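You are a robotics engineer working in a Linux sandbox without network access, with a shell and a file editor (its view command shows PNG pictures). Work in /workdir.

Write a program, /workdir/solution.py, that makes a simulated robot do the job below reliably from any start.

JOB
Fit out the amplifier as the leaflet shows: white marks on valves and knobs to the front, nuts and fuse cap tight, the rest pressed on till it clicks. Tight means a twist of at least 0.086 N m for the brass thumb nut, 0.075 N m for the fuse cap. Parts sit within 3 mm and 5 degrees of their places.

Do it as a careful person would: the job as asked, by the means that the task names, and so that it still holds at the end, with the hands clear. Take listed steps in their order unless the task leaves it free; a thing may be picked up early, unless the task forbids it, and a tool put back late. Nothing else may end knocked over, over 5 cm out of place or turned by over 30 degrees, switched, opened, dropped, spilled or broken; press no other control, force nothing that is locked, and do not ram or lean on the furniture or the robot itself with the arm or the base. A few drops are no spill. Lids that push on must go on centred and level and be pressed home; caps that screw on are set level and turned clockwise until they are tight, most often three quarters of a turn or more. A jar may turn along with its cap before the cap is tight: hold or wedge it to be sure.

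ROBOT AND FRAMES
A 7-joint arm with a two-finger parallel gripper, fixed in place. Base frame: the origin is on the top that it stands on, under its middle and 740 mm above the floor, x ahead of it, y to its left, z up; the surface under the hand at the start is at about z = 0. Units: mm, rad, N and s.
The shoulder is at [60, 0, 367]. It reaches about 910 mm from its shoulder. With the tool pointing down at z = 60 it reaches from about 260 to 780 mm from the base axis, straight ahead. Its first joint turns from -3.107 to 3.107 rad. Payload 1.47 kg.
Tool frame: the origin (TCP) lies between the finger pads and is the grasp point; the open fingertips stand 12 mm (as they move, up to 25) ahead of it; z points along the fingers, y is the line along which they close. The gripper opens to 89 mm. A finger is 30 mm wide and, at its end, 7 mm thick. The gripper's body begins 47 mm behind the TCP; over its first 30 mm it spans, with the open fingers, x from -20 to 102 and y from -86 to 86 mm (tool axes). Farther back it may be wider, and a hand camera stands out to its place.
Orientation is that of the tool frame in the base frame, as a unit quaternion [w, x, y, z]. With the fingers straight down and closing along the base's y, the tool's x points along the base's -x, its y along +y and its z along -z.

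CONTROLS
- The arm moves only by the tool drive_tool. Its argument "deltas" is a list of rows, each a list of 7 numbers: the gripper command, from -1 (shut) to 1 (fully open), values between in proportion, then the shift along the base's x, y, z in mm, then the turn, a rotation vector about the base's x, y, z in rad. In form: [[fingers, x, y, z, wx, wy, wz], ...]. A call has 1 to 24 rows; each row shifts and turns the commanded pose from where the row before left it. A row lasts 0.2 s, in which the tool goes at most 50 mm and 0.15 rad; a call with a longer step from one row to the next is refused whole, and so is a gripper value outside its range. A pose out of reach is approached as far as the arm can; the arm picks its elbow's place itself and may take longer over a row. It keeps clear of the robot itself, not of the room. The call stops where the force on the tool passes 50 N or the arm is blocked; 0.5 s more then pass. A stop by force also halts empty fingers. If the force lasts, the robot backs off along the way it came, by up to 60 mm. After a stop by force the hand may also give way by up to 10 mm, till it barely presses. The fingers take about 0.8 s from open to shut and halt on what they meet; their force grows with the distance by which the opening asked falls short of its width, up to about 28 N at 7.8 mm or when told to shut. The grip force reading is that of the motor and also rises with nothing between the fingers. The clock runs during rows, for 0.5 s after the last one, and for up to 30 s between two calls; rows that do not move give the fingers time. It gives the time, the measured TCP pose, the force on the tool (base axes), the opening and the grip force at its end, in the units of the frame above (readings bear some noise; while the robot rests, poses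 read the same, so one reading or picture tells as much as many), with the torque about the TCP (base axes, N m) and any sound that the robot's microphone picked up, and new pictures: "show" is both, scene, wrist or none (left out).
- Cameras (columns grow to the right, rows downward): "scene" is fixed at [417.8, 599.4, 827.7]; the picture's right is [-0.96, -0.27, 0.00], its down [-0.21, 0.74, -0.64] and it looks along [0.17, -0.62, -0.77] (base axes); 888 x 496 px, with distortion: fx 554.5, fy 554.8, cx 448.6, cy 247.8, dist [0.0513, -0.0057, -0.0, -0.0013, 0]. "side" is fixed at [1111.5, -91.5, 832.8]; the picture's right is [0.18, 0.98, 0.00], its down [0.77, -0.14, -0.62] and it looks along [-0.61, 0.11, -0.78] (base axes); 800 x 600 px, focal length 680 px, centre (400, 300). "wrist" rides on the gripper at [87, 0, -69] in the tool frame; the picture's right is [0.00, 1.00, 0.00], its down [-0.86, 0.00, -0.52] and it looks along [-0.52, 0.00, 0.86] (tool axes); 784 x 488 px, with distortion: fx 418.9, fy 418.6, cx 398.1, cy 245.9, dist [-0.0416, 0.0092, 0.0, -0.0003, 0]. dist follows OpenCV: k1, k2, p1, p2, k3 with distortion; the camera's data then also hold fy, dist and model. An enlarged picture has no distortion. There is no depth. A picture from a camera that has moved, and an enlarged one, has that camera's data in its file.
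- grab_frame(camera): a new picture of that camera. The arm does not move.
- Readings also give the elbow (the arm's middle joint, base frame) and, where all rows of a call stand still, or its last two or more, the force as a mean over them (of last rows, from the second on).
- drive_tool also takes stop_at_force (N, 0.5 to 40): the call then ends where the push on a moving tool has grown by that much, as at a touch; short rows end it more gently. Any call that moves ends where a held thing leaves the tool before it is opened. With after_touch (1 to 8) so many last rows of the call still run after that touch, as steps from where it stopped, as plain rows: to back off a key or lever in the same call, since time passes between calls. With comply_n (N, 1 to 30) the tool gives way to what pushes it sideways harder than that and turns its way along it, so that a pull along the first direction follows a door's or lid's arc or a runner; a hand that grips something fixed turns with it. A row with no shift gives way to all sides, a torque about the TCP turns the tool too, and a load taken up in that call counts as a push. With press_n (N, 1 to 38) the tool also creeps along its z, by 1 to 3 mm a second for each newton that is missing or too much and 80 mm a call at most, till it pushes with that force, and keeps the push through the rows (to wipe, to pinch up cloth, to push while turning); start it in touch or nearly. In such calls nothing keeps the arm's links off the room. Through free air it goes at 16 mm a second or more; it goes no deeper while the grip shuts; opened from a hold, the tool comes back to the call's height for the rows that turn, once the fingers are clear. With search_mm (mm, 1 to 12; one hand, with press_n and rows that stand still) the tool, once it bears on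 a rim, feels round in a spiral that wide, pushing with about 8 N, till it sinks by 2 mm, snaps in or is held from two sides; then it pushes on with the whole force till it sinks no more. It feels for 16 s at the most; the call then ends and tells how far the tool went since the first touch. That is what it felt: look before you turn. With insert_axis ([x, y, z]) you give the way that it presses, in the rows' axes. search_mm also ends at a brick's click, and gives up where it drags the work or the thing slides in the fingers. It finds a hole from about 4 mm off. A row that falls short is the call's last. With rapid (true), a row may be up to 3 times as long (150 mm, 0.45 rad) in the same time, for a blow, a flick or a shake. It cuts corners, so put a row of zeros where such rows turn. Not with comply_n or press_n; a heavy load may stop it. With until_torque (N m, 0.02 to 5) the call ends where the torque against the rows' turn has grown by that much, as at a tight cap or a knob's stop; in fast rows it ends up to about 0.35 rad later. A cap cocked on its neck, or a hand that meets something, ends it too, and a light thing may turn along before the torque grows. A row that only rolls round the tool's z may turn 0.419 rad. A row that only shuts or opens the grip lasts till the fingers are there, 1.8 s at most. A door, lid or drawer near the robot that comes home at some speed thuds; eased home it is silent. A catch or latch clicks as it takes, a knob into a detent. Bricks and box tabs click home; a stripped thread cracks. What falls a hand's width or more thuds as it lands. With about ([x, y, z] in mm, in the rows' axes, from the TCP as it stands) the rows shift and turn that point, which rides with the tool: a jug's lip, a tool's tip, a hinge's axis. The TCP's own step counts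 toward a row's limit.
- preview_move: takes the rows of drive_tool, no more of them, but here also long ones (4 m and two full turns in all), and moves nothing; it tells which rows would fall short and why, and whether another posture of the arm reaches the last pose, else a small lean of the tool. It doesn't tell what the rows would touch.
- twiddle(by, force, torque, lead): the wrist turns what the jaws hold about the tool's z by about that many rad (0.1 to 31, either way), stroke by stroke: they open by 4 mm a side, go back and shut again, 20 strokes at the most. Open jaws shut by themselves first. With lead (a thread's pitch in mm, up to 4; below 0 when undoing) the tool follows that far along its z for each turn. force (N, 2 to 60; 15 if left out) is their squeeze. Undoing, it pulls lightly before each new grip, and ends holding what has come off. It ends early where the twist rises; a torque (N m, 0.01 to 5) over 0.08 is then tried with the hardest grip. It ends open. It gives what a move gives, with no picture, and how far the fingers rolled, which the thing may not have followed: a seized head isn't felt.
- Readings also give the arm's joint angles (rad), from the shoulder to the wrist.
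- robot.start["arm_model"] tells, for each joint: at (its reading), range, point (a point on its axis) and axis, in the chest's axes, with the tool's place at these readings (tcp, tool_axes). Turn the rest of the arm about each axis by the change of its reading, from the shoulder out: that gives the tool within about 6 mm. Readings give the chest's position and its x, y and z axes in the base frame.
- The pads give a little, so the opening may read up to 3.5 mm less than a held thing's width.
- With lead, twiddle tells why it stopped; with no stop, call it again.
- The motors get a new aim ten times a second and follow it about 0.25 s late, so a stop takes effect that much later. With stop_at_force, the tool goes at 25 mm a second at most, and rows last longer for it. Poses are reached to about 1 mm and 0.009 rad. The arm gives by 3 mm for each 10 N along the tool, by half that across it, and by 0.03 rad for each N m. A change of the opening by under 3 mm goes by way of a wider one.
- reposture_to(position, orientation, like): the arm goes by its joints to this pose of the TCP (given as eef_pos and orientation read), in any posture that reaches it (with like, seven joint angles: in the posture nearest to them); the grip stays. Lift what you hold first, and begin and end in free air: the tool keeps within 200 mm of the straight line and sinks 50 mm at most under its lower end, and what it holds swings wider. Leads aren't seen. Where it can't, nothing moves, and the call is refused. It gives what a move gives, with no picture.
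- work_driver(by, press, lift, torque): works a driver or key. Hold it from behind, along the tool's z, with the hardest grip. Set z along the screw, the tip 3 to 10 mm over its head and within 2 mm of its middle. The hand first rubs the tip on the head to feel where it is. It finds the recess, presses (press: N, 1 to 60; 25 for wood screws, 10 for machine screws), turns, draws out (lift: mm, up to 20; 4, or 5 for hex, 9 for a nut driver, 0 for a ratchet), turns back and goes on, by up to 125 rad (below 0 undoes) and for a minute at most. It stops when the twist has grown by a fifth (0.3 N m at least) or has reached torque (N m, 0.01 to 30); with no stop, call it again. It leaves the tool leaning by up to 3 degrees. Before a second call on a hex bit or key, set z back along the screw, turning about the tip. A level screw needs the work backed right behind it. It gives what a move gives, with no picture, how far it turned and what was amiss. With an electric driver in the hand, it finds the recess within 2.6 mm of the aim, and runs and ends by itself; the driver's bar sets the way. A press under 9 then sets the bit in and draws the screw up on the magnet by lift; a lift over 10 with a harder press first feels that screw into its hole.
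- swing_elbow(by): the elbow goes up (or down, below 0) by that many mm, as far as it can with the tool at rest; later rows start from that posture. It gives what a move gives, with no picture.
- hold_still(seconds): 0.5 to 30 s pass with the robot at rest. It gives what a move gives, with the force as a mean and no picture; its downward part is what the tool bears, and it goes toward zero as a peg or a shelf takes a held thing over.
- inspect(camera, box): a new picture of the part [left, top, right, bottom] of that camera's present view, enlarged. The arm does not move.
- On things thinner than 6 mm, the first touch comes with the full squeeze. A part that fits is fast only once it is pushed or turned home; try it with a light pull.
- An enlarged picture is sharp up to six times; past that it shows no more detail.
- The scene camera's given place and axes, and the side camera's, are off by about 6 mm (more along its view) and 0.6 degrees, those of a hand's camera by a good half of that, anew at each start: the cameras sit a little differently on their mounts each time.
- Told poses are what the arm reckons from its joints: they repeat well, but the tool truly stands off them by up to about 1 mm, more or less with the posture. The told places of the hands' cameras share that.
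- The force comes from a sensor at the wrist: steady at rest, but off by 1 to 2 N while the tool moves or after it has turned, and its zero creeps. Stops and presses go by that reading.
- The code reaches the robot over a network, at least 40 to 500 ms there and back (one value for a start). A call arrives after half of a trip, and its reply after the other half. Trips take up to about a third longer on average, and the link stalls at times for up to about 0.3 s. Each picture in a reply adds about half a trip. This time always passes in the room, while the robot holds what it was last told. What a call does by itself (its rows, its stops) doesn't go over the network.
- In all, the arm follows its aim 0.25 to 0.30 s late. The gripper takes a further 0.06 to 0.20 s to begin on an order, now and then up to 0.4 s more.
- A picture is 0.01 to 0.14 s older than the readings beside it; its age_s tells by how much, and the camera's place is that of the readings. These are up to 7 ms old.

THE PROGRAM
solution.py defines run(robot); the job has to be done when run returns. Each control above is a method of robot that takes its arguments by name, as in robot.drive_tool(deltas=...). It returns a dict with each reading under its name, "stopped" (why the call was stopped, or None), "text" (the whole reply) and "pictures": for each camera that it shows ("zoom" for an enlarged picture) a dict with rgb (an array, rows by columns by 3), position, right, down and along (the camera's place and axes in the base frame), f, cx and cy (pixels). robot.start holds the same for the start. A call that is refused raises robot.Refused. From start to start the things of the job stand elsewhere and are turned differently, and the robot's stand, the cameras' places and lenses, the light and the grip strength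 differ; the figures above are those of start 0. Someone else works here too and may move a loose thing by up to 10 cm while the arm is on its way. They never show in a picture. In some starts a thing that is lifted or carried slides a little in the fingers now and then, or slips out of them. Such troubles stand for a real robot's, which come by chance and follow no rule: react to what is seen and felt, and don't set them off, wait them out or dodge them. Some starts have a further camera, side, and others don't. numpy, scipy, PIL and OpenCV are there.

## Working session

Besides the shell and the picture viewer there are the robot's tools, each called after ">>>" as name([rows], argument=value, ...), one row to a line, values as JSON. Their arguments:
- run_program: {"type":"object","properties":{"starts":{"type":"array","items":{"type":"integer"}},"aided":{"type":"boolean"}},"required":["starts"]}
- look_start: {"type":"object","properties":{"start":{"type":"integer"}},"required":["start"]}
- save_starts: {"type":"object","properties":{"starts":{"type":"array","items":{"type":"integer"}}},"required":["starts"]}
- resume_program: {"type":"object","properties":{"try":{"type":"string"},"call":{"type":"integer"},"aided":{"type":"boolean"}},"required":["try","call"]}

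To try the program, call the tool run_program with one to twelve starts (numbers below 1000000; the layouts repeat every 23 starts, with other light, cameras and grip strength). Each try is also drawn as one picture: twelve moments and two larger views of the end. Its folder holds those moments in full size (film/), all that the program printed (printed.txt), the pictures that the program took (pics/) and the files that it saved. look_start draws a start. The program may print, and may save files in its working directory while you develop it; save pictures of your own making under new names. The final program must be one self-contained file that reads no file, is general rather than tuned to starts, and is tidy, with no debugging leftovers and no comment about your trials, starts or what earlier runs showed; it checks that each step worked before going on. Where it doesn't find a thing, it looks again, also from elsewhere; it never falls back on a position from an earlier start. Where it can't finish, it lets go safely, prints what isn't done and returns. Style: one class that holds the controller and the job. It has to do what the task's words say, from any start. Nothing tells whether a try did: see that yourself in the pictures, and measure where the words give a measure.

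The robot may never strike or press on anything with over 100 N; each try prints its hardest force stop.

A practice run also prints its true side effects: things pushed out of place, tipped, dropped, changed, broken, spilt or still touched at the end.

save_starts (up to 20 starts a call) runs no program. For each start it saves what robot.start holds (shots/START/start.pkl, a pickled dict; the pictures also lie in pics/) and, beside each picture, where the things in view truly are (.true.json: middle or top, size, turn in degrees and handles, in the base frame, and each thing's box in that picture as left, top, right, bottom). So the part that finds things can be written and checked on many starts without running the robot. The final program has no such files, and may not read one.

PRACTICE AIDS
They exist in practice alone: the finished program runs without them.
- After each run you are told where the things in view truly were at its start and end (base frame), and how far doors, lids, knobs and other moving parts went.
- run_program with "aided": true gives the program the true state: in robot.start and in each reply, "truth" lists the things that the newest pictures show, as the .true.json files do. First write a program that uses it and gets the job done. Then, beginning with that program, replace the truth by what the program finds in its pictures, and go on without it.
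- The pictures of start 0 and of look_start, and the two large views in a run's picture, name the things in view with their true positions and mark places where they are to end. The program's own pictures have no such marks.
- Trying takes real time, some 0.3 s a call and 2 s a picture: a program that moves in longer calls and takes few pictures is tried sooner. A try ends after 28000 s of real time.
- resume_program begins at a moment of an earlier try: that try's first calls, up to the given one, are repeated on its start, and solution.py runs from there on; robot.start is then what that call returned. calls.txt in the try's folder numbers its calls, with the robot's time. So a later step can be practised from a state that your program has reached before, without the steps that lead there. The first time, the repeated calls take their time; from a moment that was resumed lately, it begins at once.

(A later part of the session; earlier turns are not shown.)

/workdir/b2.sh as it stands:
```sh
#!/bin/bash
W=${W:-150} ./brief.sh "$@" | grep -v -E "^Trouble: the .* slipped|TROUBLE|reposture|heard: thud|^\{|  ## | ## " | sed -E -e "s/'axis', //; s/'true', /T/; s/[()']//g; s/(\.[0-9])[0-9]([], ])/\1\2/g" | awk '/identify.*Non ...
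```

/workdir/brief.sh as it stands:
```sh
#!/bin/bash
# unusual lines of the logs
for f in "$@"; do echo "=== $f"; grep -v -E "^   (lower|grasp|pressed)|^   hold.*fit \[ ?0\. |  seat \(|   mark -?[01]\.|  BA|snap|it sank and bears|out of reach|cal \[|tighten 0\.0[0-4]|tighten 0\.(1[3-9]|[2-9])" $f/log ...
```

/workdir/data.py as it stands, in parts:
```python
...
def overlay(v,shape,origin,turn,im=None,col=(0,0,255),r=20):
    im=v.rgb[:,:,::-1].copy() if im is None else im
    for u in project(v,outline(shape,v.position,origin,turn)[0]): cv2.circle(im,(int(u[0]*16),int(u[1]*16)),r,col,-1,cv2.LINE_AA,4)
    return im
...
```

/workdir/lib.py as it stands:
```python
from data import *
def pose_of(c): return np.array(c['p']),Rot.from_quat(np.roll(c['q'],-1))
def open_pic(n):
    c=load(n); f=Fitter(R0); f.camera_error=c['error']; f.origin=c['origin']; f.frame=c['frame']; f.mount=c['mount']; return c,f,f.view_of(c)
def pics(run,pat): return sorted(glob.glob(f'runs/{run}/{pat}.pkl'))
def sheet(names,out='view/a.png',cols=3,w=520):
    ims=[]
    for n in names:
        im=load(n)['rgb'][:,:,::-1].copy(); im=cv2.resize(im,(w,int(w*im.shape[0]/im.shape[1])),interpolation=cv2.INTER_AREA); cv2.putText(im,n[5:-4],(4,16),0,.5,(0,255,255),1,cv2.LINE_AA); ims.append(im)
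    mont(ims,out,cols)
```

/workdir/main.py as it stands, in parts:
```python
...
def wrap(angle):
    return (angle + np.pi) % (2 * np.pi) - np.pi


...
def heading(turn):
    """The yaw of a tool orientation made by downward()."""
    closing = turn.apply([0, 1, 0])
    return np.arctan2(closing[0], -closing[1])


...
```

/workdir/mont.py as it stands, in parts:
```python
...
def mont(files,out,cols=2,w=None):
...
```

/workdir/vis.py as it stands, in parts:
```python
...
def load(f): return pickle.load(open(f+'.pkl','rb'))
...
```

```bash
cd /workdir; W=170 ./b2.sh runs/030_start100 runs/030_start101 | cut -c1-170 | head -120
```

```text
=== runs/030_start100
[53 t68] survey 16 min 0.5 missing [] 
[162 t235] == brass thumb nut [22. 62. 47.]
[268 t380] tighten 0.090
[276 t386] == capacitor [-90. 62. 0.]
Trouble: the capacitor is no longer where it was.
[290 t400] survey 13 min 0.6 missing [] cap260,42 0.68
[290 t400] shift cap [259.5 42.3 -26. ] yaw 41 lean 0 -> -0 to [ 336. -100. -50.] lying False drop 0 cost 51 off [ 7. 0. 48.6]
Trouble: the capacitor is no longer where it was.
[327 t467] identify cap [264.6 45.9 -36. ] 605 [259.1, 42.7, -25.3], [-0., -0., 1.], 0.7 T[258.7 , 43.1, -24.9], 0
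[327 t467] survey 13 min 0.6 missing [] 
[327 t467] shift cap [259.1 42.7 -25.3] yaw 33 lean nan -> 0 to [ 336. -100. -50.] lying False drop 0 cost 49 off [ 8.9 -0. 48.6]
[587 t806] == fuse [-96. -54. 0.]
 hold [ 2.0 0.1 43.6] tilt [-89.9 -0.0 -0.0] op 6.0 fit [ 1. 0.5 0.7 -2.4 0.4 2.6] true-est [-2.4 0.8 1.5] yaw 0.1
Trouble: the fuse slid in the fingers.
 hold [ 4.0 -0.0 46.7] tilt [-89.9 3.8 0.3] op 6.4 fit [ 1. 0.5 0.7 -3.6 0.0 0.5] true-est [-3.3 -0.5 -0.3] yaw -2.0
 # 632 t 866.8 the tool went since the first touch: [-0.5, -9.0, -20.1]
[635 t869] UNSEATED 0.0 -1 [605.0, -56.0, 78.0], 150.0
[638 t872] UNSEATED 0.1 -3 [605.0, -56.0, 78.0], 150.0
[640 t876] UNSEATED 0.0 3 [605.0, -56.0, 78.0], 150.0
[643 t884] UNSEATED 0.1 -3 [605.0, -56.0, 78.0], 150.0
Trouble: the fuse does not sit at its place.
[651 t893] survey 5 min 0.6 missing [] fu-190,-107 0.66
Trouble: the fuse is no longer where it was.
  (19 misses)
[879 t1335] survey 5 min 0.6 missing [] 
Trouble: the fuse is no longer where it was.
  (11 misses)
[1007 t1583] identify fu [-406.0 26.9 -60. ] 86 [-399.1, 24.0, -46.4], [ 0.1, 0.4, -0.8], 0.4 T[-103.2, -44.9, 17.0], 0
[1007 t1583] survey 5 min 0.4 missing [] fu-402,17 0.46
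Trouble: there is no room to take the fuse.
  (10 misses)
[1136 t1829] survey 5 min 0.6 missing [] fu-190,-107 0.66
Trouble: the fuse is no longer where it was.
  (8 misses)
[1267 t2061] survey 5 min 0.6 missing [] 
Trouble: the fuse is no longer where it was.
Stopped: the fuse could not be fitted.
Not done: fuse, fuse cap, lamp lens, large knob, small knob
real 2568 wall 45 fitted 11
=== runs/030_start101
[57 t87] survey 16 min 0.5 missing [] 
[595 t886] == fuse cap [-96. -54. 12.]
[810 t1137] tighten 0.090
[820 t1148] == lamp lens [-52. -54. 0.]
 hold [ 3.7 0.2 28.7] tilt [10.0 13.4 -0.5] op 16.9 fit [ 1. 0.4 0.6 2.3 -0.1 2.3] true-est [ 2.2 -1.6 -2.5 ] yaw -4.7
 hold [ 5.5 -0.0 27.2] tilt [10.1 13.0 -0.6 ] op 16.9 fit [ 1. 0.6 0.8 -2.0 -0.1 1.1 ] true-est [ 0.3 -0.7 -1.9] yaw -4.6
 # 844 t 1197.5 the tool went since the first touch: [-2.7, -1.4, -4.5]
Trouble: the lamp lens does not go home.
 hold [ 3.3 0.0 28.7] tilt [10.0 6.5 -0.5] op 16.4 fit [ 1. 0.6 0.7 2.7 -0.0 -0.9] true-est [ 1.9 -1.3 -3.0] yaw -4.1
Trouble: the arm was held up on its way.
Trouble: the arm was held up on its way.
Trouble: the arm was held up on its way.
Trouble: the arm was held up on its way.
Trouble: the arm was held up on its way.
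Trouble: the arm was held up on its way.
Stopped: the lamp lens could not be fitted.
Not done: lamp lens, large knob, small knob
real 1985 wall 41 fitted 13
```

```bash
cd /workdir; W=150 ./b2.sh runs/030_start10[2-9] runs/030_start11* | grep -v "survey 16" | cut -c1-150 | head -150
```

```text
=== runs/030_start102
[441 t612] == valve guard [-90. 0. 0.]
 hold [-6.4 0.2 84.0] tilt [-150.3 -4.5 -0.1] op 43.9 fit [ 1. 0.3 0.7 -2.2 0.1 -6.8] true-est [-0.0 1.2 -0.1] yaw -0.0
[495 t685] == fuse [-96. -54. 0.]
 hold [-0.4 0.1 44.1] tilt [-89.5 -3.7 -0.0] op 6.0 fit [ 1. 0.7 0.8 -0.7 0.2 2.4] true-est [-1.6 0.4 2.0] yaw -0.0
Trouble: the fuse slid in the fingers.
 hold [ 2.4 0.0 44.0] tilt [-89.8 0.1 0.2] op 6.0 fit [ 1. 0.7 0.8 -2.6 0.3 2.7] true-est [-1.8 0.2 1.5] yaw -1.0
[549 t747] == fuse cap [-96. -54. 12.]
[719 t927] tighten 0.060
[778 t994] == small knob [ 70. -54. 3.]
real 1615 wall 29 fitted 16
=== runs/030_start103
[212 t329] == brass thumb nut [22. 62. 47.]
 hold [-2.6 0.5 33.0] tilt [-90.3 -2.3 0.1] op 18.0 fit [ 1. 0.5 0.6 3.7 0.9 -3.4] true-est [ 4.0 0.9 -3.7] yaw 0.3
[335 t512] == capacitor [-90. 62. 0.]
Trouble: the capacitor is no longer where it was.
[349 t529] survey 13 min 0.6 missing [] cap266,41 0.76
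[349 t529] shift cap [266.1 41.3 -26. ] yaw 30 lean 0 -> -0 to [ 336. -100. -50.] lying False drop 0 cost 51 off [ 9. -0. 51.6]
 hold [-8.6 0.0 38.4] tilt [ 40.0 -14.2 -0.0] op 29.9 fit [ 1. 0.6 0.8 -2.0 -0.0 1.4] true-est [ 0.5 -0.6 -0.0] yaw 0.1
 # 407 t 633.5 the tool went since the first touch: [-1.9, -0.1, -4.4]
[410 t637] UNSEATED 0.8 5 [519.0, -123.0, 87.0], 4.0
[614 t934] == fuse [-96. -54. 0.]
 # 642 t 971.1 the tool went since the first touch: [-0.9, -0.2, -16.9]
[645 t974] == fuse cap [-96. -54. 12.]
 # 671 t 1016.1 the tool went since the first touch: [0.3, 0.2, -0.8]
[1095 t1494] == small knob [ 70. -54. 3.]
real 2408 wall 42 fitted 16
=== runs/030_start104
[568 t758] == fuse cap [-96. -54. 12.]
[761 t952] tighten 0.115
[797 t991] == large knob [ -0. -54. 3.]
Trouble: the large knob is no longer where it was.
[813 t1009] survey 2 min 0.7 missing [] lk133,-130 0.77
[836 t1036] == small knob [ 70. -54. 3.]
real 1697 wall 61 fitted 16
=== runs/030_start105
[574 t843] == fuse cap [-96. -54. 12.]
[688 t980] tighten 0.075
[722 t1024] == large knob [ -0. -54. 3.]
 # 743 t 1053.3 the tool went since the first touch: [-0.8, 0.0, -9.4]
[747 t1056] == small knob [ 70. -54. 3.]
 # 769 t 1085.5 the tool went since the first touch: [-0.3, -0.2, -0.8]
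real 1638 wall 47 fitted 16
=== runs/030_start106
[525 t777] == fuse cap [-96. -54. 12.]
[632 t905] tighten 0.095
[691 t976] == small knob [ 70. -54. 3.]
real 1478 wall 33 fitted 16
=== runs/030_start107
[531 t734] == fuse cap [-96. -54. 12.]
[646 t862] tighten 0.085
[706 t928] == small knob [ 70. -54. 3.]
 # 731 t 956.3 the tool went since the first touch: [-0.3, 0.1, -0.8]
real 1452 wall 57 fitted 16
=== runs/030_start108
[78 t140] == brass thumb nut [-22. 62. 47.]
[193 t333] tighten 0.126
[545 t897] == fuse [-96. -54. 0.]
 hold [ 2.1 0.3 44.5] tilt [-89.8 0.1 -0.3] op 6.0 fit [ 1. 0.6 0.9 -1.9 0.3 1.8] true-est [-2.1 0.2 1.5] yaw -0.1
Trouble: the fuse slid in the fingers.
[788 t1223] == large knob [ 0. -54. 3.]
 # 809 t 1255.0 the tool went since the first touch: [-0.6, -0.3, -9.2]
[813 t1259] == small knob [ 70. -54. 3.]
real 1837 wall 57 fitted 16
=== runs/030_start109
[532 t796] == fuse cap [-96. -54. 12.]
[714 t1004] tighten 0.070
[774 t1078] == small knob [ 70. -54. 3.]
real 1660 wall 40 fitted 16
=== runs/030_start110
[51 t76] == transformer cover [-0. 62. 0.]
 hold [-0.6 -0.6 37.1 ] tilt [-90.1 -0.0 -0.1] op 70.1 fit [ 1. 0.2 0.8 0.1 -0.1 -4.4] true-est [1.5 0.6 0. ] yaw -0.2
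[493 t697] == valve guard [-90. 0. 0.]
 hold [-8.7 -0.6 72.9 ] tilt [-150.0 -6.6 -0.3] op 43.9 fit [ 1. 0.4 0.8 -1.2 -0.1 3.4] true-est [0.5 0.6 0.8] yaw 0.9
[513 t730] == valve guard [90. 0. 0.]
 # 530 t 753.8 stopped in row 5: the held thing left the tool; the commanded pose is now the measured one
 seat match 0.1 8
 seat match 0.1 1
[560 t800] identify gu [159.4 -87.4 -28. ] 3050 [167.7, -72.4, -26.5], [-0.2, -0.9, -0. ], 0.6 T[167.5 , -72.8, -27.
[560 t800] survey 6 min 0.6 missing [] gu179,-36 0.64
[560 t800] shift gu [167.7 -72.4 -26.5] yaw 28 lean 22 -> 68 to [336. -44. -50.] lying False drop 0 cost 131 off [-73.6 -0. 49.3]
[826 t1153] == small knob [ 70. -54. 3.]
 # 848 t 1182.3 the tool went since the first touch: [-1.3, -0.7, -10.0]
real 1756 wall 30 fitted 16
=== runs/030_start111
[71 t113] == brass thumb nut [-22. 62. 47.]
Trouble: the brass thumb nut is no longer where it was.
[83 t128] survey 15 min 0.6 missing [] nut-339,31 0.78
[83 t128] shift nut [-339.1 30.9 -43. ] yaw 32 lean 7 -> 8 to [ 336. -100. -50.] lying False drop 0 cost 78 off [12.1 -0. 32.6]
Trouble: the brass thumb nut is no longer where it was.
[102 t169] identify nut [-340.6 30.8 -42. ] 171 [-339.4, 30.9, -41.7], [-0., 0., 1.], 0.8 T[-339.0, 31.3, -42.0], 0
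[102 t169] survey 15 min 0.6 missing [] 
[102 t169] shift nut [-339.4 30.9 -41.7] yaw 34 lean 7 -> 7 to [ 336.0 -100.0 -49.9] lying False drop 0 cost 79 off [ 2.2 -0.0 31.3]
[484 t726] == valve guard [-90. -0. 0.]
 hold [-7.7 -0.5 70.4] tilt [-149.6 -5.3 -0.0] op 44.0 fit [ 1. 0.3 0.8 0.9 -0.1 5.7] true-est [-0.8 -0.4 -0.4] yaw 1.4
[531 t796] == fuse [-96. -54. 0.]
 hold [-0.4 0.1 46.3] tilt [-90.0 0.2 -0.1] op 6.0 fit [ 0. 0.7 0.8 7.3 -0.1 -15.3] true-est [-0.2 -0.5 -1.6] yaw 0.2
[866 t1157] == small knob [ 70. -54. 3.]
real 1822 wall 33 fitted 16
```

```bash
cd /workdir; for s in 100 102 108 103 111; do echo "--- $s"; awk '/== fuse \[/{p=1} /== fuse cap/{p=0} p' runs/030_start$s/log.txt | head -22 | sed -e 's/  */ /g' | cut -c1-200; done
```

```text
--- 100
[587 t806] == fuse [-96. -54. 0.]
 grasp [-190.01 -107.15 -50. ] turn 0.0 yaw 45 lean 0 cost 5
 hold [ 2.02 0.17 43.68] tilt [-89.92 -0.01 -0.08] op 6.0 fit [ 1. 0.59 0.77 -2.46 0.41 2.61] true-est [-2.4 0.82 1.52] yaw 0.1
Trouble: the fuse slid in the fingers.
 TROUBLE [600 t821] at [-189.95 -107.6 21.22]
 lower 2.4 xy [ 0.55 -0.39] [-0.2, 0.5, 0.9]
 lower 2.4 xy [ 0.45 -0.29] [0.6, 0.2, 0.5]
[610 t834] == fuse [-96. -54. 0.]
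 grasp [-189.94 -107.32 -50. ] turn 0.0 yaw 45 lean 0 cost 5
 hold [-0.11 0.21 47.27] tilt [-89.92 0.66 0.37] op 6.4 fit [ 0. 0.72 0.59 -2.45 -0.13 2.52] true-est [ 0.74 0.65 -0.87] yaw -1.9
 hold [ 0.13 -0.17 47.3 ] tilt [-89.92 0.51 0.32] op 6.4 fit [ 0. 0.47 0.69 -1.73 0.15 1.39] true-est [ 0.01 -0.02 -1.3 ] yaw -1.9
 hold [ 4.03 -0.06 46.74] tilt [-89.94 3.85 0.35] op 6.4 fit [ 1. 0.54 0.72 -3.69 0.03 0.55] true-est [-3.39 -0.56 -0.38] yaw -2.0
 lower 18.5 xy [0.03 0.62] [0.3, 0.0, 0.2]
 hold [ 3.78 0.31 46.71] tilt [-89.94 4.06 0.39] op 6.4 fit [ 0. 0.73 0.77 -2.26 -0.06 2.04] true-est [-2.86 -0.52 -0.27] yaw -2.0
 lower 17.8 xy [1.22 0.48] [-0.4, 0.1, 0.6]
 ## , 1.873, -0.175, 0.702, -0.742] | elbow: [268.9, -30.9, 577.0] | joints allow a turn about the tool's z of: [4.538, -2.793] | the tool went since the first touch: [-0.5, -9.0, -20.1] | chest posit
 # 632 t 866.8 the tool went since the first touch: [-0.5, -9.0, -20.1]
 # 632 t 866.8 stopped in row 2: it sank and bears again, or is held from two sides; the commanded pose is now the measured one
 pressed [ 1.08 -8.65 -2.42] [-0.3, -1.0, 1.0]
 !! [635 t869] long fuse [-103.25 -44.93 17.02] 0
[635 t869] UNSEATED (0.08 -1) ([605.0, -56.0, 78.0], 150.0)
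[638 t872] UNSEATED (0.11 -3) ([605.0, -56.0, 78.0], 150.0)
--- 102
[495 t685] == fuse [-96. -54. 0.]
 grasp [-190.22 -106.55 -50. ] turn 0.0 yaw 45 lean 0 cost 5
 hold [-0.42 0.15 44.19] tilt [-89.59 -3.76 -0.01] op 6.0 fit [ 1. 0.7 0.85 -0.74 0.27 2.45] true-est [-1.69 0.49 2.07] yaw -0.0
Trouble: the fuse slid in the fingers.
 TROUBLE [509 t701] at [-189.81 -106.73 21.98]
 lower 2.4 xy [0.33 0.17] [-0.2, 0.0, 0.4]
 lower 2.4 xy [0.46 0.43] [0.0, 0.3, 0.3]
[518 t713] == fuse [-96. -54. 0.]
 grasp [-190.06 -106.95 -50. ] turn 0.0 yaw 45 lean 0 cost 5
 hold [ 0.49 -0.06 46.88] tilt [-89.84 0.19 0.26] op 6.4 fit [ 0. 0.82 0.82 -2.73 0.02 0.89] true-est [ 0.22 0.14 -0.98] yaw -1.0
 hold [ 2.49 0.09 44.09] tilt [-89.84 0.14 0.27] op 6.0 fit [ 1. 0.72 0.89 -2.67 0.34 2.72] true-est [-1.88 0.25 1.51] yaw -1.0
 hold [ 2.85 0.12 44.13] tilt [-89.84 -0.06 0.27] op 6.0 fit [ 0. 0.64 0.61 -3.24 -0.07 0.93] true-est [-2.41 0.38 2.37] yaw -1.0
 lower 8.5 xy [ 0.29 -0.53] [2.1, 0.7, -0.6]
 pressed [ 2.54 1.15 -1.04] [-1.3, 1.7, 13.4]
[549 t747] seat (0.36 0) ([607.0, -45.0, 78.0], 117.0)
--- 108
[545 t897] == fuse [-96. -54. 0.]
 grasp [-190.01 -106.89 -50. ] turn 0.0 yaw 45 lean 0 cost 5
 hold [ 2.14 0.35 44.51] tilt [-89.88 0.11 -0.31] op 6.0 fit [ 1. 0.68 0.91 -1.92 0.3 1.82] true-est [-2.12 0.24 1.59] yaw -0.1
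Trouble: the fuse slid in the fingers.
 TROUBLE [554 t911] at [-190.36 -107.17 21.53]
 lower 1.5 xy [0.67 0.36] [0.8, 0.9, 1.0]
 lower 1.5 xy [0.73 0.43] [1.1, 0.5, 0.7]
[563 t925] == fuse [-96. -54. 0.]
 grasp [-190.28 -106.8 -50. ] turn 0.0 yaw 45 lean 0 cost 5
 hold [-0.06 0.11 46.43] tilt [-89.88 -0.03 0.13] op 6.0 fit [ 0. 0.66 0.65 -0.16 -0.04 1.9 ] true-est [-0.63 0.08 0.07] yaw -0.1
 hold [-0.39 0.35 46.39] tilt [-89.88 0.22 0.15] op 6.0 fit [ 0. 0.86 0.87 -2.3 -0.07 2.32] true-est [-0.52 0.12 -0.69] yaw -0.1
 hold [-0.62 0.27 46.36] tilt [-89.88 0.41 0.14] op 6.0 fit [ 0. 0.81 0.78 -2.2 -0.1 2.22] true-est [-0.17 0.13 -0.96] yaw -0.1
 lower 0.2 xy [ 0.25 -0.31] [0.7, -0.3, 1.0]
 pressed [ 0.25 -0.31 0.17] [0.7, -0.3, 1.0]
[590 t961] seat (0.52 0) ([607.0, -45.0, 78.0], 135.0)
--- 103
[614 t934] == fuse [-96. -54. 0.]
 grasp [-190.01 -106.78 -50. ] turn 0.0 yaw 45 lean 0 cost 5
 hold [ 0.2 -0.3 46.14] tilt [-90.03 -0.31 0.02] op 6.1 fit [ 0. 0.94 0.94 -3.5 -0.06 1.68] true-est [ 1.42 -0.93 -1.73] yaw 0.1
 hold [ 0.4 -0.41 46.15] tilt [-90.03 -0.48 0.03] op 6.1 fit [ 0. 0.91 0.91 -1.74 0.04 1.76] true-est [ 0.28 -0.99 -1.44] yaw 0.1
 hold [ 0.1 -0.61 46.11] tilt [-90.03 -0.21 0.03] op 6.1 fit [ 0. 0.9 0.89 -2.22 0.08 2.59] true-est [ 0.93 -0.96 -0.69] yaw 0.2
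 lower 16.6 xy [-0.03 -0.12] [0.2, -0.1, -0.7]
 hold [ 0.05 -0.3 46.1 ] tilt [-90.03 -0.21 0.07] op 6.1 fit [ 0. 0.91 0.94 -1.92 0.06 1.92] true-est [ 1.06 -1.15 -1.58] yaw 0.7
 lower 16.3 xy [ 0.19 -0.68] [-0.4, 0.0, -0.5]
 ## 46, 1.908, 0.253, 0.656, -1.045] | elbow: [268.1, 17.0, 579.0] | joints allow a turn about the tool's z of: [4.538, -2.793] | the tool went since the first touch: [-0.9, -0.2, -16.9] | chest posit
 # 642 t 971.1 the tool went since the first touch: [-0.9, -0.2, -16.9]
 # 642 t 971.1 stopped in row 2: it sank and bears again, or is held from two sides; the commanded pose is now the measured one
 pressed [-0.23 -0.05 -0.28] [-0.5, 1.1, 1.5]
[645 t974] seat (0.53 1) ([607.0, -46.0, 78.0], 133.0)
--- 111
[531 t796] == fuse [-96. -54. 0.]
 grasp [-189.27 -107.54 -50. ] turn 0.0 yaw 45 lean 0 cost 5
 hold [-0.19 0.15 46.32] tilt [-90.05 0.21 -0.18] op 6.0 fit [ 0. 0.76 0.92 -0.39 -0.38 2.29] true-est [-0.44 -0.77 -1.01] yaw 0.2
 hold [-0.38 0.03 46.3 ] tilt [-90.05 0.28 -0.2 ] op 6.0 fit [ 0. 0.74 0.63 -2.11 0.04 2.13] true-est [ 0.11 -0.58 -0.99] yaw 0.2
 hold [-0.43 -0. 46.3 ] tilt [-90.05 0.31 -0.21] op 6.0 fit [ 0. 0.71 0.59 -1.98 0.01 2.04] true-est [-0.25 -0.54 -0.7 ] yaw 0.2
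 lower 16.3 xy [0.28 0.27] [-0.3, -0.6, 0.0]
 hold [-0.4 0.1 46.31] tilt [-90.05 0.26 -0.19] op 6.0 fit [ 0. 0.7 0.81 7.32 -0.19 -15.31] true-est [-0.22 -0.58 -1.61] yaw 0.2
 lower -0.2 xy [ 0.47 -0.18] [-0.3, 0.4, 0.9]
 pressed [ 0.47 -0.18 -0.19] [-0.3, 0.4, 0.9]
[560 t831] seat (0.66 0) ([607.0, -45.0, 78.0], 135.0)
```

```bash
cd /workdir; awk '/== lamp/{p=1} p' runs/030_start101/log.txt | head -30 | sed -e 's/  */ /g' | cut -c1-220; awk '$1>=826 && $1<=868' runs/030_start101/trace.txt | sed -e 's/  */ /g' -e 's/ el \[.*q \[/ q [/' | cut -c1-290
```

```text
[820 t1148] == lamp lens [-52. -54. 0.]
 grasp [-319.41 -108.2 -50. ] turn 0.0 yaw 145 lean -14 cost 62
 hold [ 6.29 0.33 30.48] tilt [10.09 13.63 -0.53] op 16.9 fit [0. 0.37 0.59 1.34 0.13 1.27] true-est [-0.66 -0.01 -4.26] yaw -4.8
 hold [ 3.7 0.26 28.75] tilt [10.09 13.49 -0.55] op 16.9 fit [ 1. 0.42 0.61 2.37 -0.14 2.36] true-est [ 2.24 -1.61 -2.5 ] yaw -4.7
 hold [ 3.57 0.59 28.75] tilt [10.09 13.49 -0.55] op 16.9 fit [ 0. 0.62 0.66 1.76 0.04 -0.87] true-est [ 1.22 -1.77 -3.05] yaw -4.6
 lower 5.8 xy [ 0.12 -0.37] [-0.1, 0.4, 0.5]
 hold [ 5.5 -0.02 27.21] tilt [10.1 13.09 -0.6 ] op 16.9 fit [ 1. 0.66 0.81 -2.03 -0.19 1.1 ] true-est [ 0.3 -0.74 -1.95] yaw -4.6
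 lower 6.4 xy [1.66 1.92] [-0.5, 0.2, 0.7]
 # 844 t 1197.5 the tool went since the first touch: [-2.7, -1.4, -4.5]
Trouble: the lamp lens does not go home.
 TROUBLE [848 t1207] at [-51.18 -54.17 29.38]
 hold [ 3.32 0.06 28.71] tilt [10.03 6.52 -0.57] op 16.4 fit [ 1. 0.61 0.79 2.75 -0.08 -0.94] true-est [ 1.96 -1.34 -3.09] yaw -4.1
 # 853 t 1215.9 out of reach, approached as far as the arm can: row 1 (row 1: the arm is stretched; short by 5.0 mm and 0.0 rad)
Trouble: the arm was held up on its way.
 TROUBLE [853 t1216] at [-305.36 -99.91 1.78]
 hold [ 2.67 0.39 28.7 ] tilt [10.03 6.55 -0.56] op 16.4 fit [ 0. 0.76 0.81 -1.94 -0.02 1.08] true-est [ 2.01 0.1 -2.57] yaw -4.8
 # 858 t 1222.2 out of reach, approached as far as the arm can: row 1 (row 1: the arm is stretched; short by 5.0 mm and 0.0 rad)
Trouble: the arm was held up on its way.
 TROUBLE [858 t1222] at [-305.22 -99.48 2.88]
 hold [ 2.65 0.46 28.69] tilt [10.03 6.49 -0.55] op 16.4 fit [ 0. 0.78 0.67 1.64 0.01 -1.21] true-est [ 2.67 -0.22 -2.83] yaw -4.8
 # 863 t 1228.7 out of reach, approached as far as the arm can: row 1 (row 1: the arm is stretched; short by 5.0 mm and 0.0 rad)
Trouble: the arm was held up on its way.
 TROUBLE [863 t1229] at [-304.02 -98.27 1.58]
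 hold [ 3.24 0.56 28.71] tilt [10.03 6.47 -0.54] op 16.4 fit [ 0. 0.73 0.77 0.51 -0. -0.41] true-est [ 2.01 0.19 -2.33] yaw -4.7
 # 868 t 1236.2 out of reach, approached as far as the arm can: row 1 (row 1: the arm is stretched; short by 5.0 mm and 0.0 rad)
Trouble: the arm was held up on its way.
 TROUBLE [868 t1236] at [-305.71 -99.13 2.18]
 hold [ 2.69 0.34 28.73] tilt [10.03 6.59 -0.54] op 16.4 fit [ 0. 0.75 0.72 -0.45 0.01 0.33] true-est [ 2.2 0.04 -2.52] yaw -4.8
 # 873 t 1243.6 out of reach, approached as far as the arm can: row 1 (row 1: the arm is stretched; short by 6.0 mm and 0.0 rad)
Trouble: the arm was held up on its way.
827 take/align t 1159.3 n 1 g -0.35 [ 0.19 0.67 0.27 -0. 0. 0. ] {} p [802.2, -165.3, 41.8] F [-0.1, 0.0, 0.2] M [0.01, 0.0, 0.01] op 29.6 0.1 q [-0.396, 1.433, 0.543, 0.707, -0.784, 0.908, -2.445] []
828 take t 1160.8 n 1 g -1.00 [0. 0. 0. 0. 0. 0.] {} p [802.5, -165.0, 41.9] F [0.0, -0.1, 0.5] M [0.02, 0.0, 0.0] op 16.9 27.7 q [-0.38, 1.449, 0.541, 0.668, -0.778, 0.934, -2.456] []
829 take t 1162.5 n 5 g -1.00 [ 0. 0. 25. 0. 0. 0.] {} p [802.3, -164.6, 67.3] F [-0.2, -0.1, 0.2] M [0.02, -0.01, 0.01] op 16.9 28.0 q [-0.403, 1.375, 0.546, 0.744, -0.775, 0.944, -2.442] []
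831 hover/travel t 1166.5 n 13 g -1.00 [-225. 151.04 111.13 0.01 0. -1.75] {} p [577.2, -14.2, 178.1] F [-0.1, -0.3, 0.2] M [0.05, 0.0, 0.03] op 16.9 27.6 q [-0.356, 0.517, 0.45, 1.82, -0.426, 1.08, -0.478] []
832 hover/travel t 1167.9 n 3 g -1.00 [ 0.04 0.14 -56.26 0. 0. -0. ] {} p [577.4, -13.9, 121.4] F [0.3, -0.7, 0.1] M [0.11, 0.06, 0.02] op 16.9 27.7 q [-0.361, 0.628, 0.442, 1.834, -0.497, 0.977, -0.419] []
834 hover t 1170.2 n 5 g -1.00 [ 1.43 1.39 -20.01 0. -0. 0. ] {'stop_at_force': 4} p [578.9, -12.1, 101.6] F [-0.1, -0.1, 0.3] M [0.02, -0.03, 0.0] op 16.9 27.7 q [-0.344, 0.672, 0.422, 1.826, -0.518, 0.944, -0.4] []
836 insert/align t 1171.6 n 1 g -1.00 [-0.21 0.12 -2.01 -0. 0. 0. ] {} p [578.8, -12.8, 99.7] F [-0.1, 0.1, 0.2] M [-0.01, -0.03, 0.0] op 16.9 28.3 q [-0.344, 0.677, 0.421, 1.826, -0.52, 0.941, -0.4] []
837 insert/align t 1172.7 n 1 g -1.00 [-0.09 0.31 -0.04 -0. 0. 0. ] {} p [578.7, -12.8, 99.8] F [-0.3, -0.1, 0.1] M [0.01, -0.05, 0.01] op 16.9 28.6 q [-0.344, 0.675, 0.421, 1.826, -0.52, 0.941, -0.4] []
838 insert/align t 1173.7 n 1 g -1.00 [-0.04 0.31 -0.09 -0. 0. 0. ] {} p [578.9, -11.6, 99.5] F [0.1, 0.3, -0.2] M [-0.05, 0.02, 0.01] op 16.9 27.6 q [-0.342, 0.677, 0.422, 1.826, -0.524, 0.939, -0.403] []
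839 insert/align t 1174.7 n 1 g -1.00 [-0.14 -0.29 0.06 -0. 0. -0. ] {} p [578.9, -11.7, 99.5] F [0.1, 0.1, -0.3] M [-0.03, 0.02, 0.0] op 16.9 27.7 q [-0.342, 0.677, 0.422, 1.826, -0.522, 0.939, -0.403] []
840 insert/align t 1175.8 n 1 g -1.00 [-0.14 -0.24 0.06 -0. 0. -0. ] {} p [578.6, -13.0, 99.3] F [0.4, -0.1, 0.1] M [0.01, 0.05, -0.01] op 16.9 28.1 q [-0.342, 0.682, 0.421, 1.815, -0.515, 0.953, -0.405] []
841 insert/lower t 1177.8 n 10 g -1.00 [ 0.01 0.41 -14.04 -0. -0. 0. ] {'stop_at_force': 4} p [579.0, -12.6, 95.4] F [-0.1, 0.4, 0.5] M [-0.05, 0.01, 0.02] op 16.9 27.7 q [-0.339, 0.691, 0.417, 1.813, -0.518, 0.946, -0.403] ["stopped in row 6: the force on the tool changed by as much as wa
843 insert/lower t 1180.0 n 9 g -1.00 [ -1.66 -1.75 -12.53 0. -0.01 0. ] {'stop_at_force': 9} p [579.1, -12.3, 95.0] F [-0.5, 0.2, 0.7] M [-0.01, -0.06, 0.0] op 16.4 27.3 q [-0.337, 0.688, 0.414, 1.822, -0.524, 0.932, -0.396] ["stopped in row 6: the force on the tool changed by as much as 
844 insert t 1197.5 n 2 g -1.00 [0. 0. 0. 0. 0. 0.] {'press_n': 10, 'search_mm': 4, 'insert_axis': [0, 0, -1]} p [576.3, -13.8, 89.9] F [-1.0, -1.1, 9.9] M [0.07, -0.13, 0.01] op 16.4 27.7 q [-0.328, 0.675, 0.394, 1.855, -0.531, 0.888, -0.408] ['the tool went since the first touch: [-2.7, 
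845 press_on/press_home t 1199.1 n 5 g -1.00 [ 0. 0. -6.72 0. 0. 0. ] {'stop_at_force': 8} p [576.4, -14.1, 90.3] F [2.6, -0.6, 0.6] M [-0.03, 0.03, -0.02] op 16.4 27.7 q [-0.326, 0.677, 0.393, 1.85, -0.525, 0.894, -0.412] ["stopped in row 4: the force on the tool changed by as much as was
846 press_on/press_home t 1201.5 n 7 g -1.00 [ 0. 0. -9.52 0. 0. 0. ] {'stop_at_force': 16} p [576.1, -14.0, 90.2] F [2.7, -0.3, -0.4] M [0.01, -0.1, 0.01] op 16.4 27.3 q [-0.321, 0.672, 0.387, 1.859, -0.531, 0.887, -0.403] ["stopped in row 7: the force on the tool changed by as much as wa
847 press_on/press_home t 1204.2 n 8 g -1.00 [ 0. 0. -11.82 0. 0. 0. ] {'stop_at_force': 24} p [576.1, -14.0, 90.2] F [2.6, -0.3, -0.2] M [0.0, -0.06, 0.0] op 16.4 27.7 q [-0.321, 0.67, 0.386, 1.861, -0.529, 0.881, -0.405] ["stopped in row 8: the force on the tool changed by as much as was
848 press_on/press_home t 1207.3 n 10 g -1.00 [ 0. 0. -13.62 0. 0. 0. ] {'stop_at_force': 30} p [576.1, -14.0, 90.2] F [2.7, -0.2, 0.4] M [-0.02, -0.05, 0.01] op 16.4 27.3 q [-0.321, 0.668, 0.384, 1.862, -0.525, 0.878, -0.407] ["stopped in row 10: the force on the tool changed by as much a
849 put_back t 1209.2 n 5 g -1.00 [ 0. 0. 25. -0. 0. 0.] {'stop_at_force': 20} p [573.9, -13.0, 114.7] F [-0.5, 0.4, -0.4] M [-0.06, -0.06, 0.02] op 16.4 28.0 q [-0.328, 0.618, 0.403, 1.864, -0.496, 0.935, -0.435] []
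851 put_back/hover/travel t 1211.0 n 3 g -1.00 [ 0. 0. 63.66 0. 0. 0. ] {} p [573.3, -12.8, 178.3] F [-0.3, 0.2, 0.0] M [-0.03, -0.05, 0.02] op 16.4 28.1 q [-0.351, 0.494, 0.442, 1.852, -0.419, 1.054, -0.496] []
852 put_back/hover/travel t 1214.4 n 13 g -1.00 [ 206.02 -147.55 -115.74 0.1 0.02 1.72] {} p [780.0, -159.8, 61.9] F [-0.6, 0.5, -0.5] M [-0.07, -0.1, -0.02] op 16.4 27.4 q [-0.401, 1.391, 0.56, 0.689, -0.689, 1.08, -2.517] []
853 put_back/hover/travel t 1215.9 n 2 g -1.00 [23.51 -5.68 0.41 0. 0. -0. ] {} p [787.6, -162.2, 62.6] F [-0.1, 0.7, -0.1] M [-0.1, -0.02, -0.04] op 16.4 27.6 q [-0.316, 1.517, 0.564, 0.414, -0.665, 1.183, -2.592] ['out of reach, approached as far as the arm can: row 1 (row 1: the arm is 
854 put_back t 1217.7 n 5 g -1.00 [ 0. 0. 25. 0. 0. 0.] {'stop_at_force': 20} p [787.2, -162.1, 88.0] F [-0.1, -0.5, 0.1] M [0.06, -0.03, 0.01] op 16.4 28.0 q [-0.365, 1.41, 0.576, 0.562, -0.677, 1.168, -2.553] []
856 put_back/hover/travel t 1219.1 n 1 g -1.00 [-3.9 0.87 0. 0. 0. 0. ] {} p [783.5, -160.5, 88.0] F [0.1, -0.6, 0.6] M [0.1, 0.03, 0.01] op 16.4 27.5 q [-0.396, 1.363, 0.578, 0.667, -0.688, 1.129, -2.524] []
857 put_back/hover/travel t 1221.0 n 1 g -1.00 [ -4.06 0.3 -25.1 0. 0. 0. ] {} p [779.2, -160.3, 63.1] F [-0.1, -0.3, 0.7] M [0.04, -0.01, -0.01] op 16.4 27.6 q [-0.407, 1.384, 0.565, 0.702, -0.696, 1.079, -2.51] []
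858 put_back/hover/travel t 1222.2 n 2 g -1.00 [23.54 -5.38 -0.31 0. 0. 0. ] {} p [787.2, -162.4, 63.7] F [0.0, -0.5, 0.1] M [0.07, 0.0, 0.01] op 16.4 27.6 q [-0.319, 1.52, 0.595, 0.41, -0.698, 1.19, -2.587] ['out of reach, approached as far as the arm can: row 1 (row 1: the arm is stretch
859 put_back t 1225.0 n 5 g -1.00 [ 0. 0. 25. 0. 0. 0.] {'stop_at_force': 20} p [786.9, -162.3, 87.8] F [-0.3, -0.3, -0.1] M [0.05, -0.05, 0.0] op 16.4 28.0 q [-0.377, 1.41, 0.607, 0.574, -0.712, 1.169, -2.545] []
861 put_back/hover/travel t 1226.4 n 1 g -1.00 [-3.9 0.87 0. 0. 0. 0. ] {} p [782.9, -161.4, 88.2] F [-0.2, -0.1, -0.1] M [0.03, -0.03, 0.01] op 16.4 28.2 q [-0.41, 1.365, 0.609, 0.674, -0.723, 1.134, -2.515] []
862 put_back/hover/travel t 1227.7 n 2 g -1.00 [ -3.61 0.78 -25.6 0. 0. 0. ] {} p [779.5, -160.6, 62.1] F [-0.8, -0.2, 0.3] M [0.04, -0.13, 0.02] op 16.4 27.9 q [-0.405, 1.407, 0.597, 0.663, -0.723, 1.105, -2.513] []
863 put_back/hover/travel t 1228.7 n 2 g -1.00 [23.38 -5.26 0.26 0. -0. -0. ] {} p [785.5, -162.4, 62.4] F [0.1, -0.2, 0.2] M [0.04, 0.02, 0.0] op 16.4 28.4 q [-0.337, 1.499, 0.593, 0.457, -0.695, 1.176, -2.576] ['out of reach, approached as far as the arm can: row 1 (row 1: the arm is str
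864 put_back t 1230.7 n 6 g -1.00 [ 0. 0. 25. 0. 0. 0.] {'stop_at_force': 20} p [786.6, -161.7, 87.3] F [-0.5, 0.1, -0.2] M [0.0, -0.07, 0.0] op 16.4 27.3 q [-0.363, 1.424, 0.599, 0.541, -0.695, 1.183, -2.555] []
866 put_back/hover/travel t 1232.9 n 1 g -1.00 [-3.9 0.87 0. -0. 0. -0. ] {} p [781.9, -160.9, 86.8] F [0.1, 0.3, 0.0] M [-0.05, 0.01, -0.01] op 16.4 27.4 q [-0.405, 1.37, 0.602, 0.663, -0.707, 1.14, -2.522] []
867 put_back/hover/travel t 1235.0 n 2 g -1.00 [ -2.18 -0.03 -24.36 -0. -0. 0. ] {} p [780.3, -160.7, 63.3] F [-0.1, 0.4, 0.2] M [-0.05, -0.01, -0.01] op 16.4 27.9 q [-0.41, 1.396, 0.59, 0.684, -0.714, 1.089, -2.513] []
868 put_back/hover/travel t 1236.2 n 2 g -1.00 [23.19 -5.43 -0.29 -0. 0. -0. ] {} p [787.3, -163.0, 63.0] F [0.0, 0.3, 0.2] M [-0.05, 0.0, -0.01] op 16.4 27.9 q [-0.321, 1.52, 0.588, 0.412, -0.686, 1.189, -2.59] ['out of reach, approached as far as the arm can: row 1 (row 1: the arm is str
```

```bash
cd /workdir; cat > t49.py <<'E'
from lib import *
import sys
rows=[]
for run in sorted(glob.glob('runs/0[23]*_start*')):
    prev=None
    for n in sorted(glob.glob(run+'/*.pkl')):
        if not n.endswith('measure_hold.pkl'):
            if n.endswith('sight.pkl') or 'identify' in n: prev=None
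            continue
        c=pickle.load(open(n,'rb'))
        if not c.get('held') or not things(c): continue
        name,off,tilt=c['held']; kind=[k for k in LEAFLET if k.name==name][0]; P,R=pose_of(c)
        est=off+tilt.apply(UP)*kind.height/2
        T=[t for t in things(c) if NAMES.get(t['name']) is kind]
        if not T: continue
        t=min(T,key=lambda t:np.linalg.norm(R.inv().apply(np.array(t['centre'])-P)-est)); tr=R.inv().apply(np.array(t['centre'])-P)
        yaw=np.degrees(wrap(np.radians(t['yaw'])-heading(R)))
        ref=prev if prev is not None else (est,0,yaw)
        d=tr-ref[0]
        if np.linalg.norm(d*[1,1,.8])>2.6 or abs((t.get('tilt') or 0)-ref[1])>2: print(n[5:-17],'first' if prev is None else 'later',d.round(1),'tilt',t.get('tilt'),'dyaw %.0f'%(yaw-ref[2]),'lean %.0f'%np.degrees(np.arccos(min(1,-R.apply(UP)[2]))),'op',c['opening'])
        prev=tr,t.get('tilt') or 0,yaw; rows.append(n)
print(len(rows))
E
python3 t49.py
```

```text
020_start10/110_le first [ 0.9 -0.6 -1.9] tilt 3 dyaw 0 lean 14 op 16.8
024_start11/071_lv first [ 1.3  0.5 -1. ] tilt 4 dyaw 0 lean 0 op 31.5
024_start11/113_le first [-1.  -0.7 -1.7] tilt 3 dyaw 0 lean 14 op 16.8
024_start12/020_cov later [0.7 0.1 4.1] tilt 0 dyaw -0 lean 0 op 69.9
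024_start12/094_gu later [ 0.2 -0.3  3.9] tilt 0 dyaw -0 lean 1 op 44.8
024_start14/044_cap later [ 2.6 -1.1  0.2] tilt 0 dyaw 0 lean 14 op 29.6
024_start15/101_fu later [ 0.7 -0.2 -0.2] tilt 4 dyaw -0 lean 4 op 6.1
024_start19/120_lk first [ 0.4  0.7 24.5] tilt 0 dyaw 0 lean 0 op 13.6
024_start8/109_le first [-1.6 -0.1 -2.4] tilt 3 dyaw 0 lean 14 op 17.3
028_start23/045_cap first [ 2.6 -0.6 20.7] tilt 2 dyaw 0 lean 7 op 29.6
028_start3/029_cov first [-3.9  2.3 -1.4] tilt 14 dyaw 0 lean 23 op 70.8
028_start3/030_cov later [ 1.5 -1.1  0.5] tilt 3 dyaw -0 lean 6 op 70.8
029_start13/029_cov first [-0.8 -0.3 -0.1] tilt 180 dyaw 0 lean 68 op 54.0
029_start13/033_cov first [ 4.1 -0.5 -1.3] tilt 180 dyaw 0 lean 0 op 70.0
029_start13/042_cov first [ 3.9  0.1 -0.8] tilt 180 dyaw 0 lean 0 op 70.0
029_start13/051_cov first [ 4.5 -0.1 -1.9] tilt 180 dyaw 0 lean 0 op 70.0
029_start23/034_cov later [ 0.2  0.1 -1. ] tilt 3 dyaw -0 lean 41 op 54.1
029_start4/250_le first [ 5.5 -0.1 -2.2] tilt 178 dyaw 0 lean 0 op 16.8
029_start4/252_le later [-1.1 -0.2 -0.6] tilt 173 dyaw 0 lean 7 op 16.3
029_start4/253_le later [ 0.5  0.2 -3.8] tilt 178 dyaw 1 lean 6 op 16.3
029_start4/258_le first [ 4.6  0.2 -1.4] tilt 178 dyaw 0 lean 0 op 16.8
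029_start4/261_le first [ 6.4 -0.8 -1.2] tilt 179 dyaw 0 lean 0 op 16.3
029_start5/114_fu later [ 0.5  0.  -0.2] tilt 3 dyaw -0 lean 3 op 6.0
029_start5/133_le first [ 2.4  0.3 -1.8] tilt 0 dyaw 0 lean 14 op 16.8
029_start7/121_lv first [-2.3  0.8 -3.3] tilt 1 dyaw 0 lean 69 op 30.7
030_start100/123_fu later [0.2 0.4 0.1] tilt 3 dyaw -0 lean 4 op 6.4
030_start101/113_le first [-0.5  0.3 -4.3] tilt 3 dyaw 0 lean 14 op 16.9
030_start101/117_le later [ 0.3 -0.5  0.2] tilt 5 dyaw 0 lean 13 op 16.4
030_start101/118_le later [-0.6  1.8  0.5] tilt 2 dyaw -1 lean 7 op 16.4
030_start102/090_gu later [-0.3  1.6  7.6] tilt 3 dyaw -0 lean 7 op 43.9
030_start103/117_fc first [ 1.  -0.6 -3.1] tilt 1 dyaw 0 lean 0 op 22.0
030_start103/124_le first [-0.5  1.8 -2.4] tilt 0 dyaw 0 lean 14 op 16.9
030_start103/125_le later [ 0.5 -3.1  1.7] tilt 1 dyaw -0 lean 15 op 16.9
030_start110/022_cov later [-0.3 -0.6  4.5] tilt 0 dyaw -0 lean 0 op 70.1
030_start111/106_gu later [-0.4 -0.4 -6.1] tilt 2 dyaw 1 lean 7 op 44.0
1758
```

```bash
cd /workdir; ls runs/030_start100/0[34]*.pkl runs/030_start111/0[23]*.pkl | grep -E "sight" | xargs -n1 | tr '\n' ' '; cat > t46.py <<'E'
from lib import *
import sys
ims=[]
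for a in sys.argv[1:]:
    run,n=a.split(':'); g=pics(run,n+'_*')
    c,f,v=open_pic(g[0])
    im=(255*(v.rgb/255.)**0.8).astype(np.uint8)[:,:,::-1].copy()
    if c['held']:
        name,off,tilt=c['held']; k=[k for k in LEAFLET if k.name==name][0]; P,R=pose_of(c); overlay(v,k,P+R.apply(off),R*tilt,im,(0,255,0),16)
    cv2.putText(im,g[0][5:-4],(4,16),0,.5,(0,255,255),1,cv2.LINE_AA); ims.append(im)
mont(ims,'view/a.png',3,600)
E
```

```text
runs/030_start100/031_nut_sight.pkl runs/030_start100/032_nut_sight.pkl runs/030_start100/037_cap_sight.pkl runs/030_start100/041_cap_sight.pkl runs/030_start111/020_cov_sight.pkl runs/030_start111/025_nut_sight.pkl runs/030_start111/029_nut_sight.pkl 
```

```bash
cd /workdir; python3 t46.py 030_start100:041 030_start111:029 030_start100:117 030_start100:122 030_start101:113 030_start101:114; ls runs/030_start100/11[5-9]* runs/030_start100/12[0-3]*
```

```text
runs/030_start100/115_fu_sight.pkl
runs/030_start100/116_fu_sight.pkl
runs/030_start100/117_fu_measure_hold.pkl
runs/030_start100/118_fu_sight.pkl
runs/030_start100/119_fu_sight.pkl
runs/030_start100/120_fu_measure_hold.pkl
runs/030_start100/121_fu_measure_hold.pkl
runs/030_start100/122_fu_measure_hold.pkl
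runs/030_start100/123_fu_measure_hold.pkl
```

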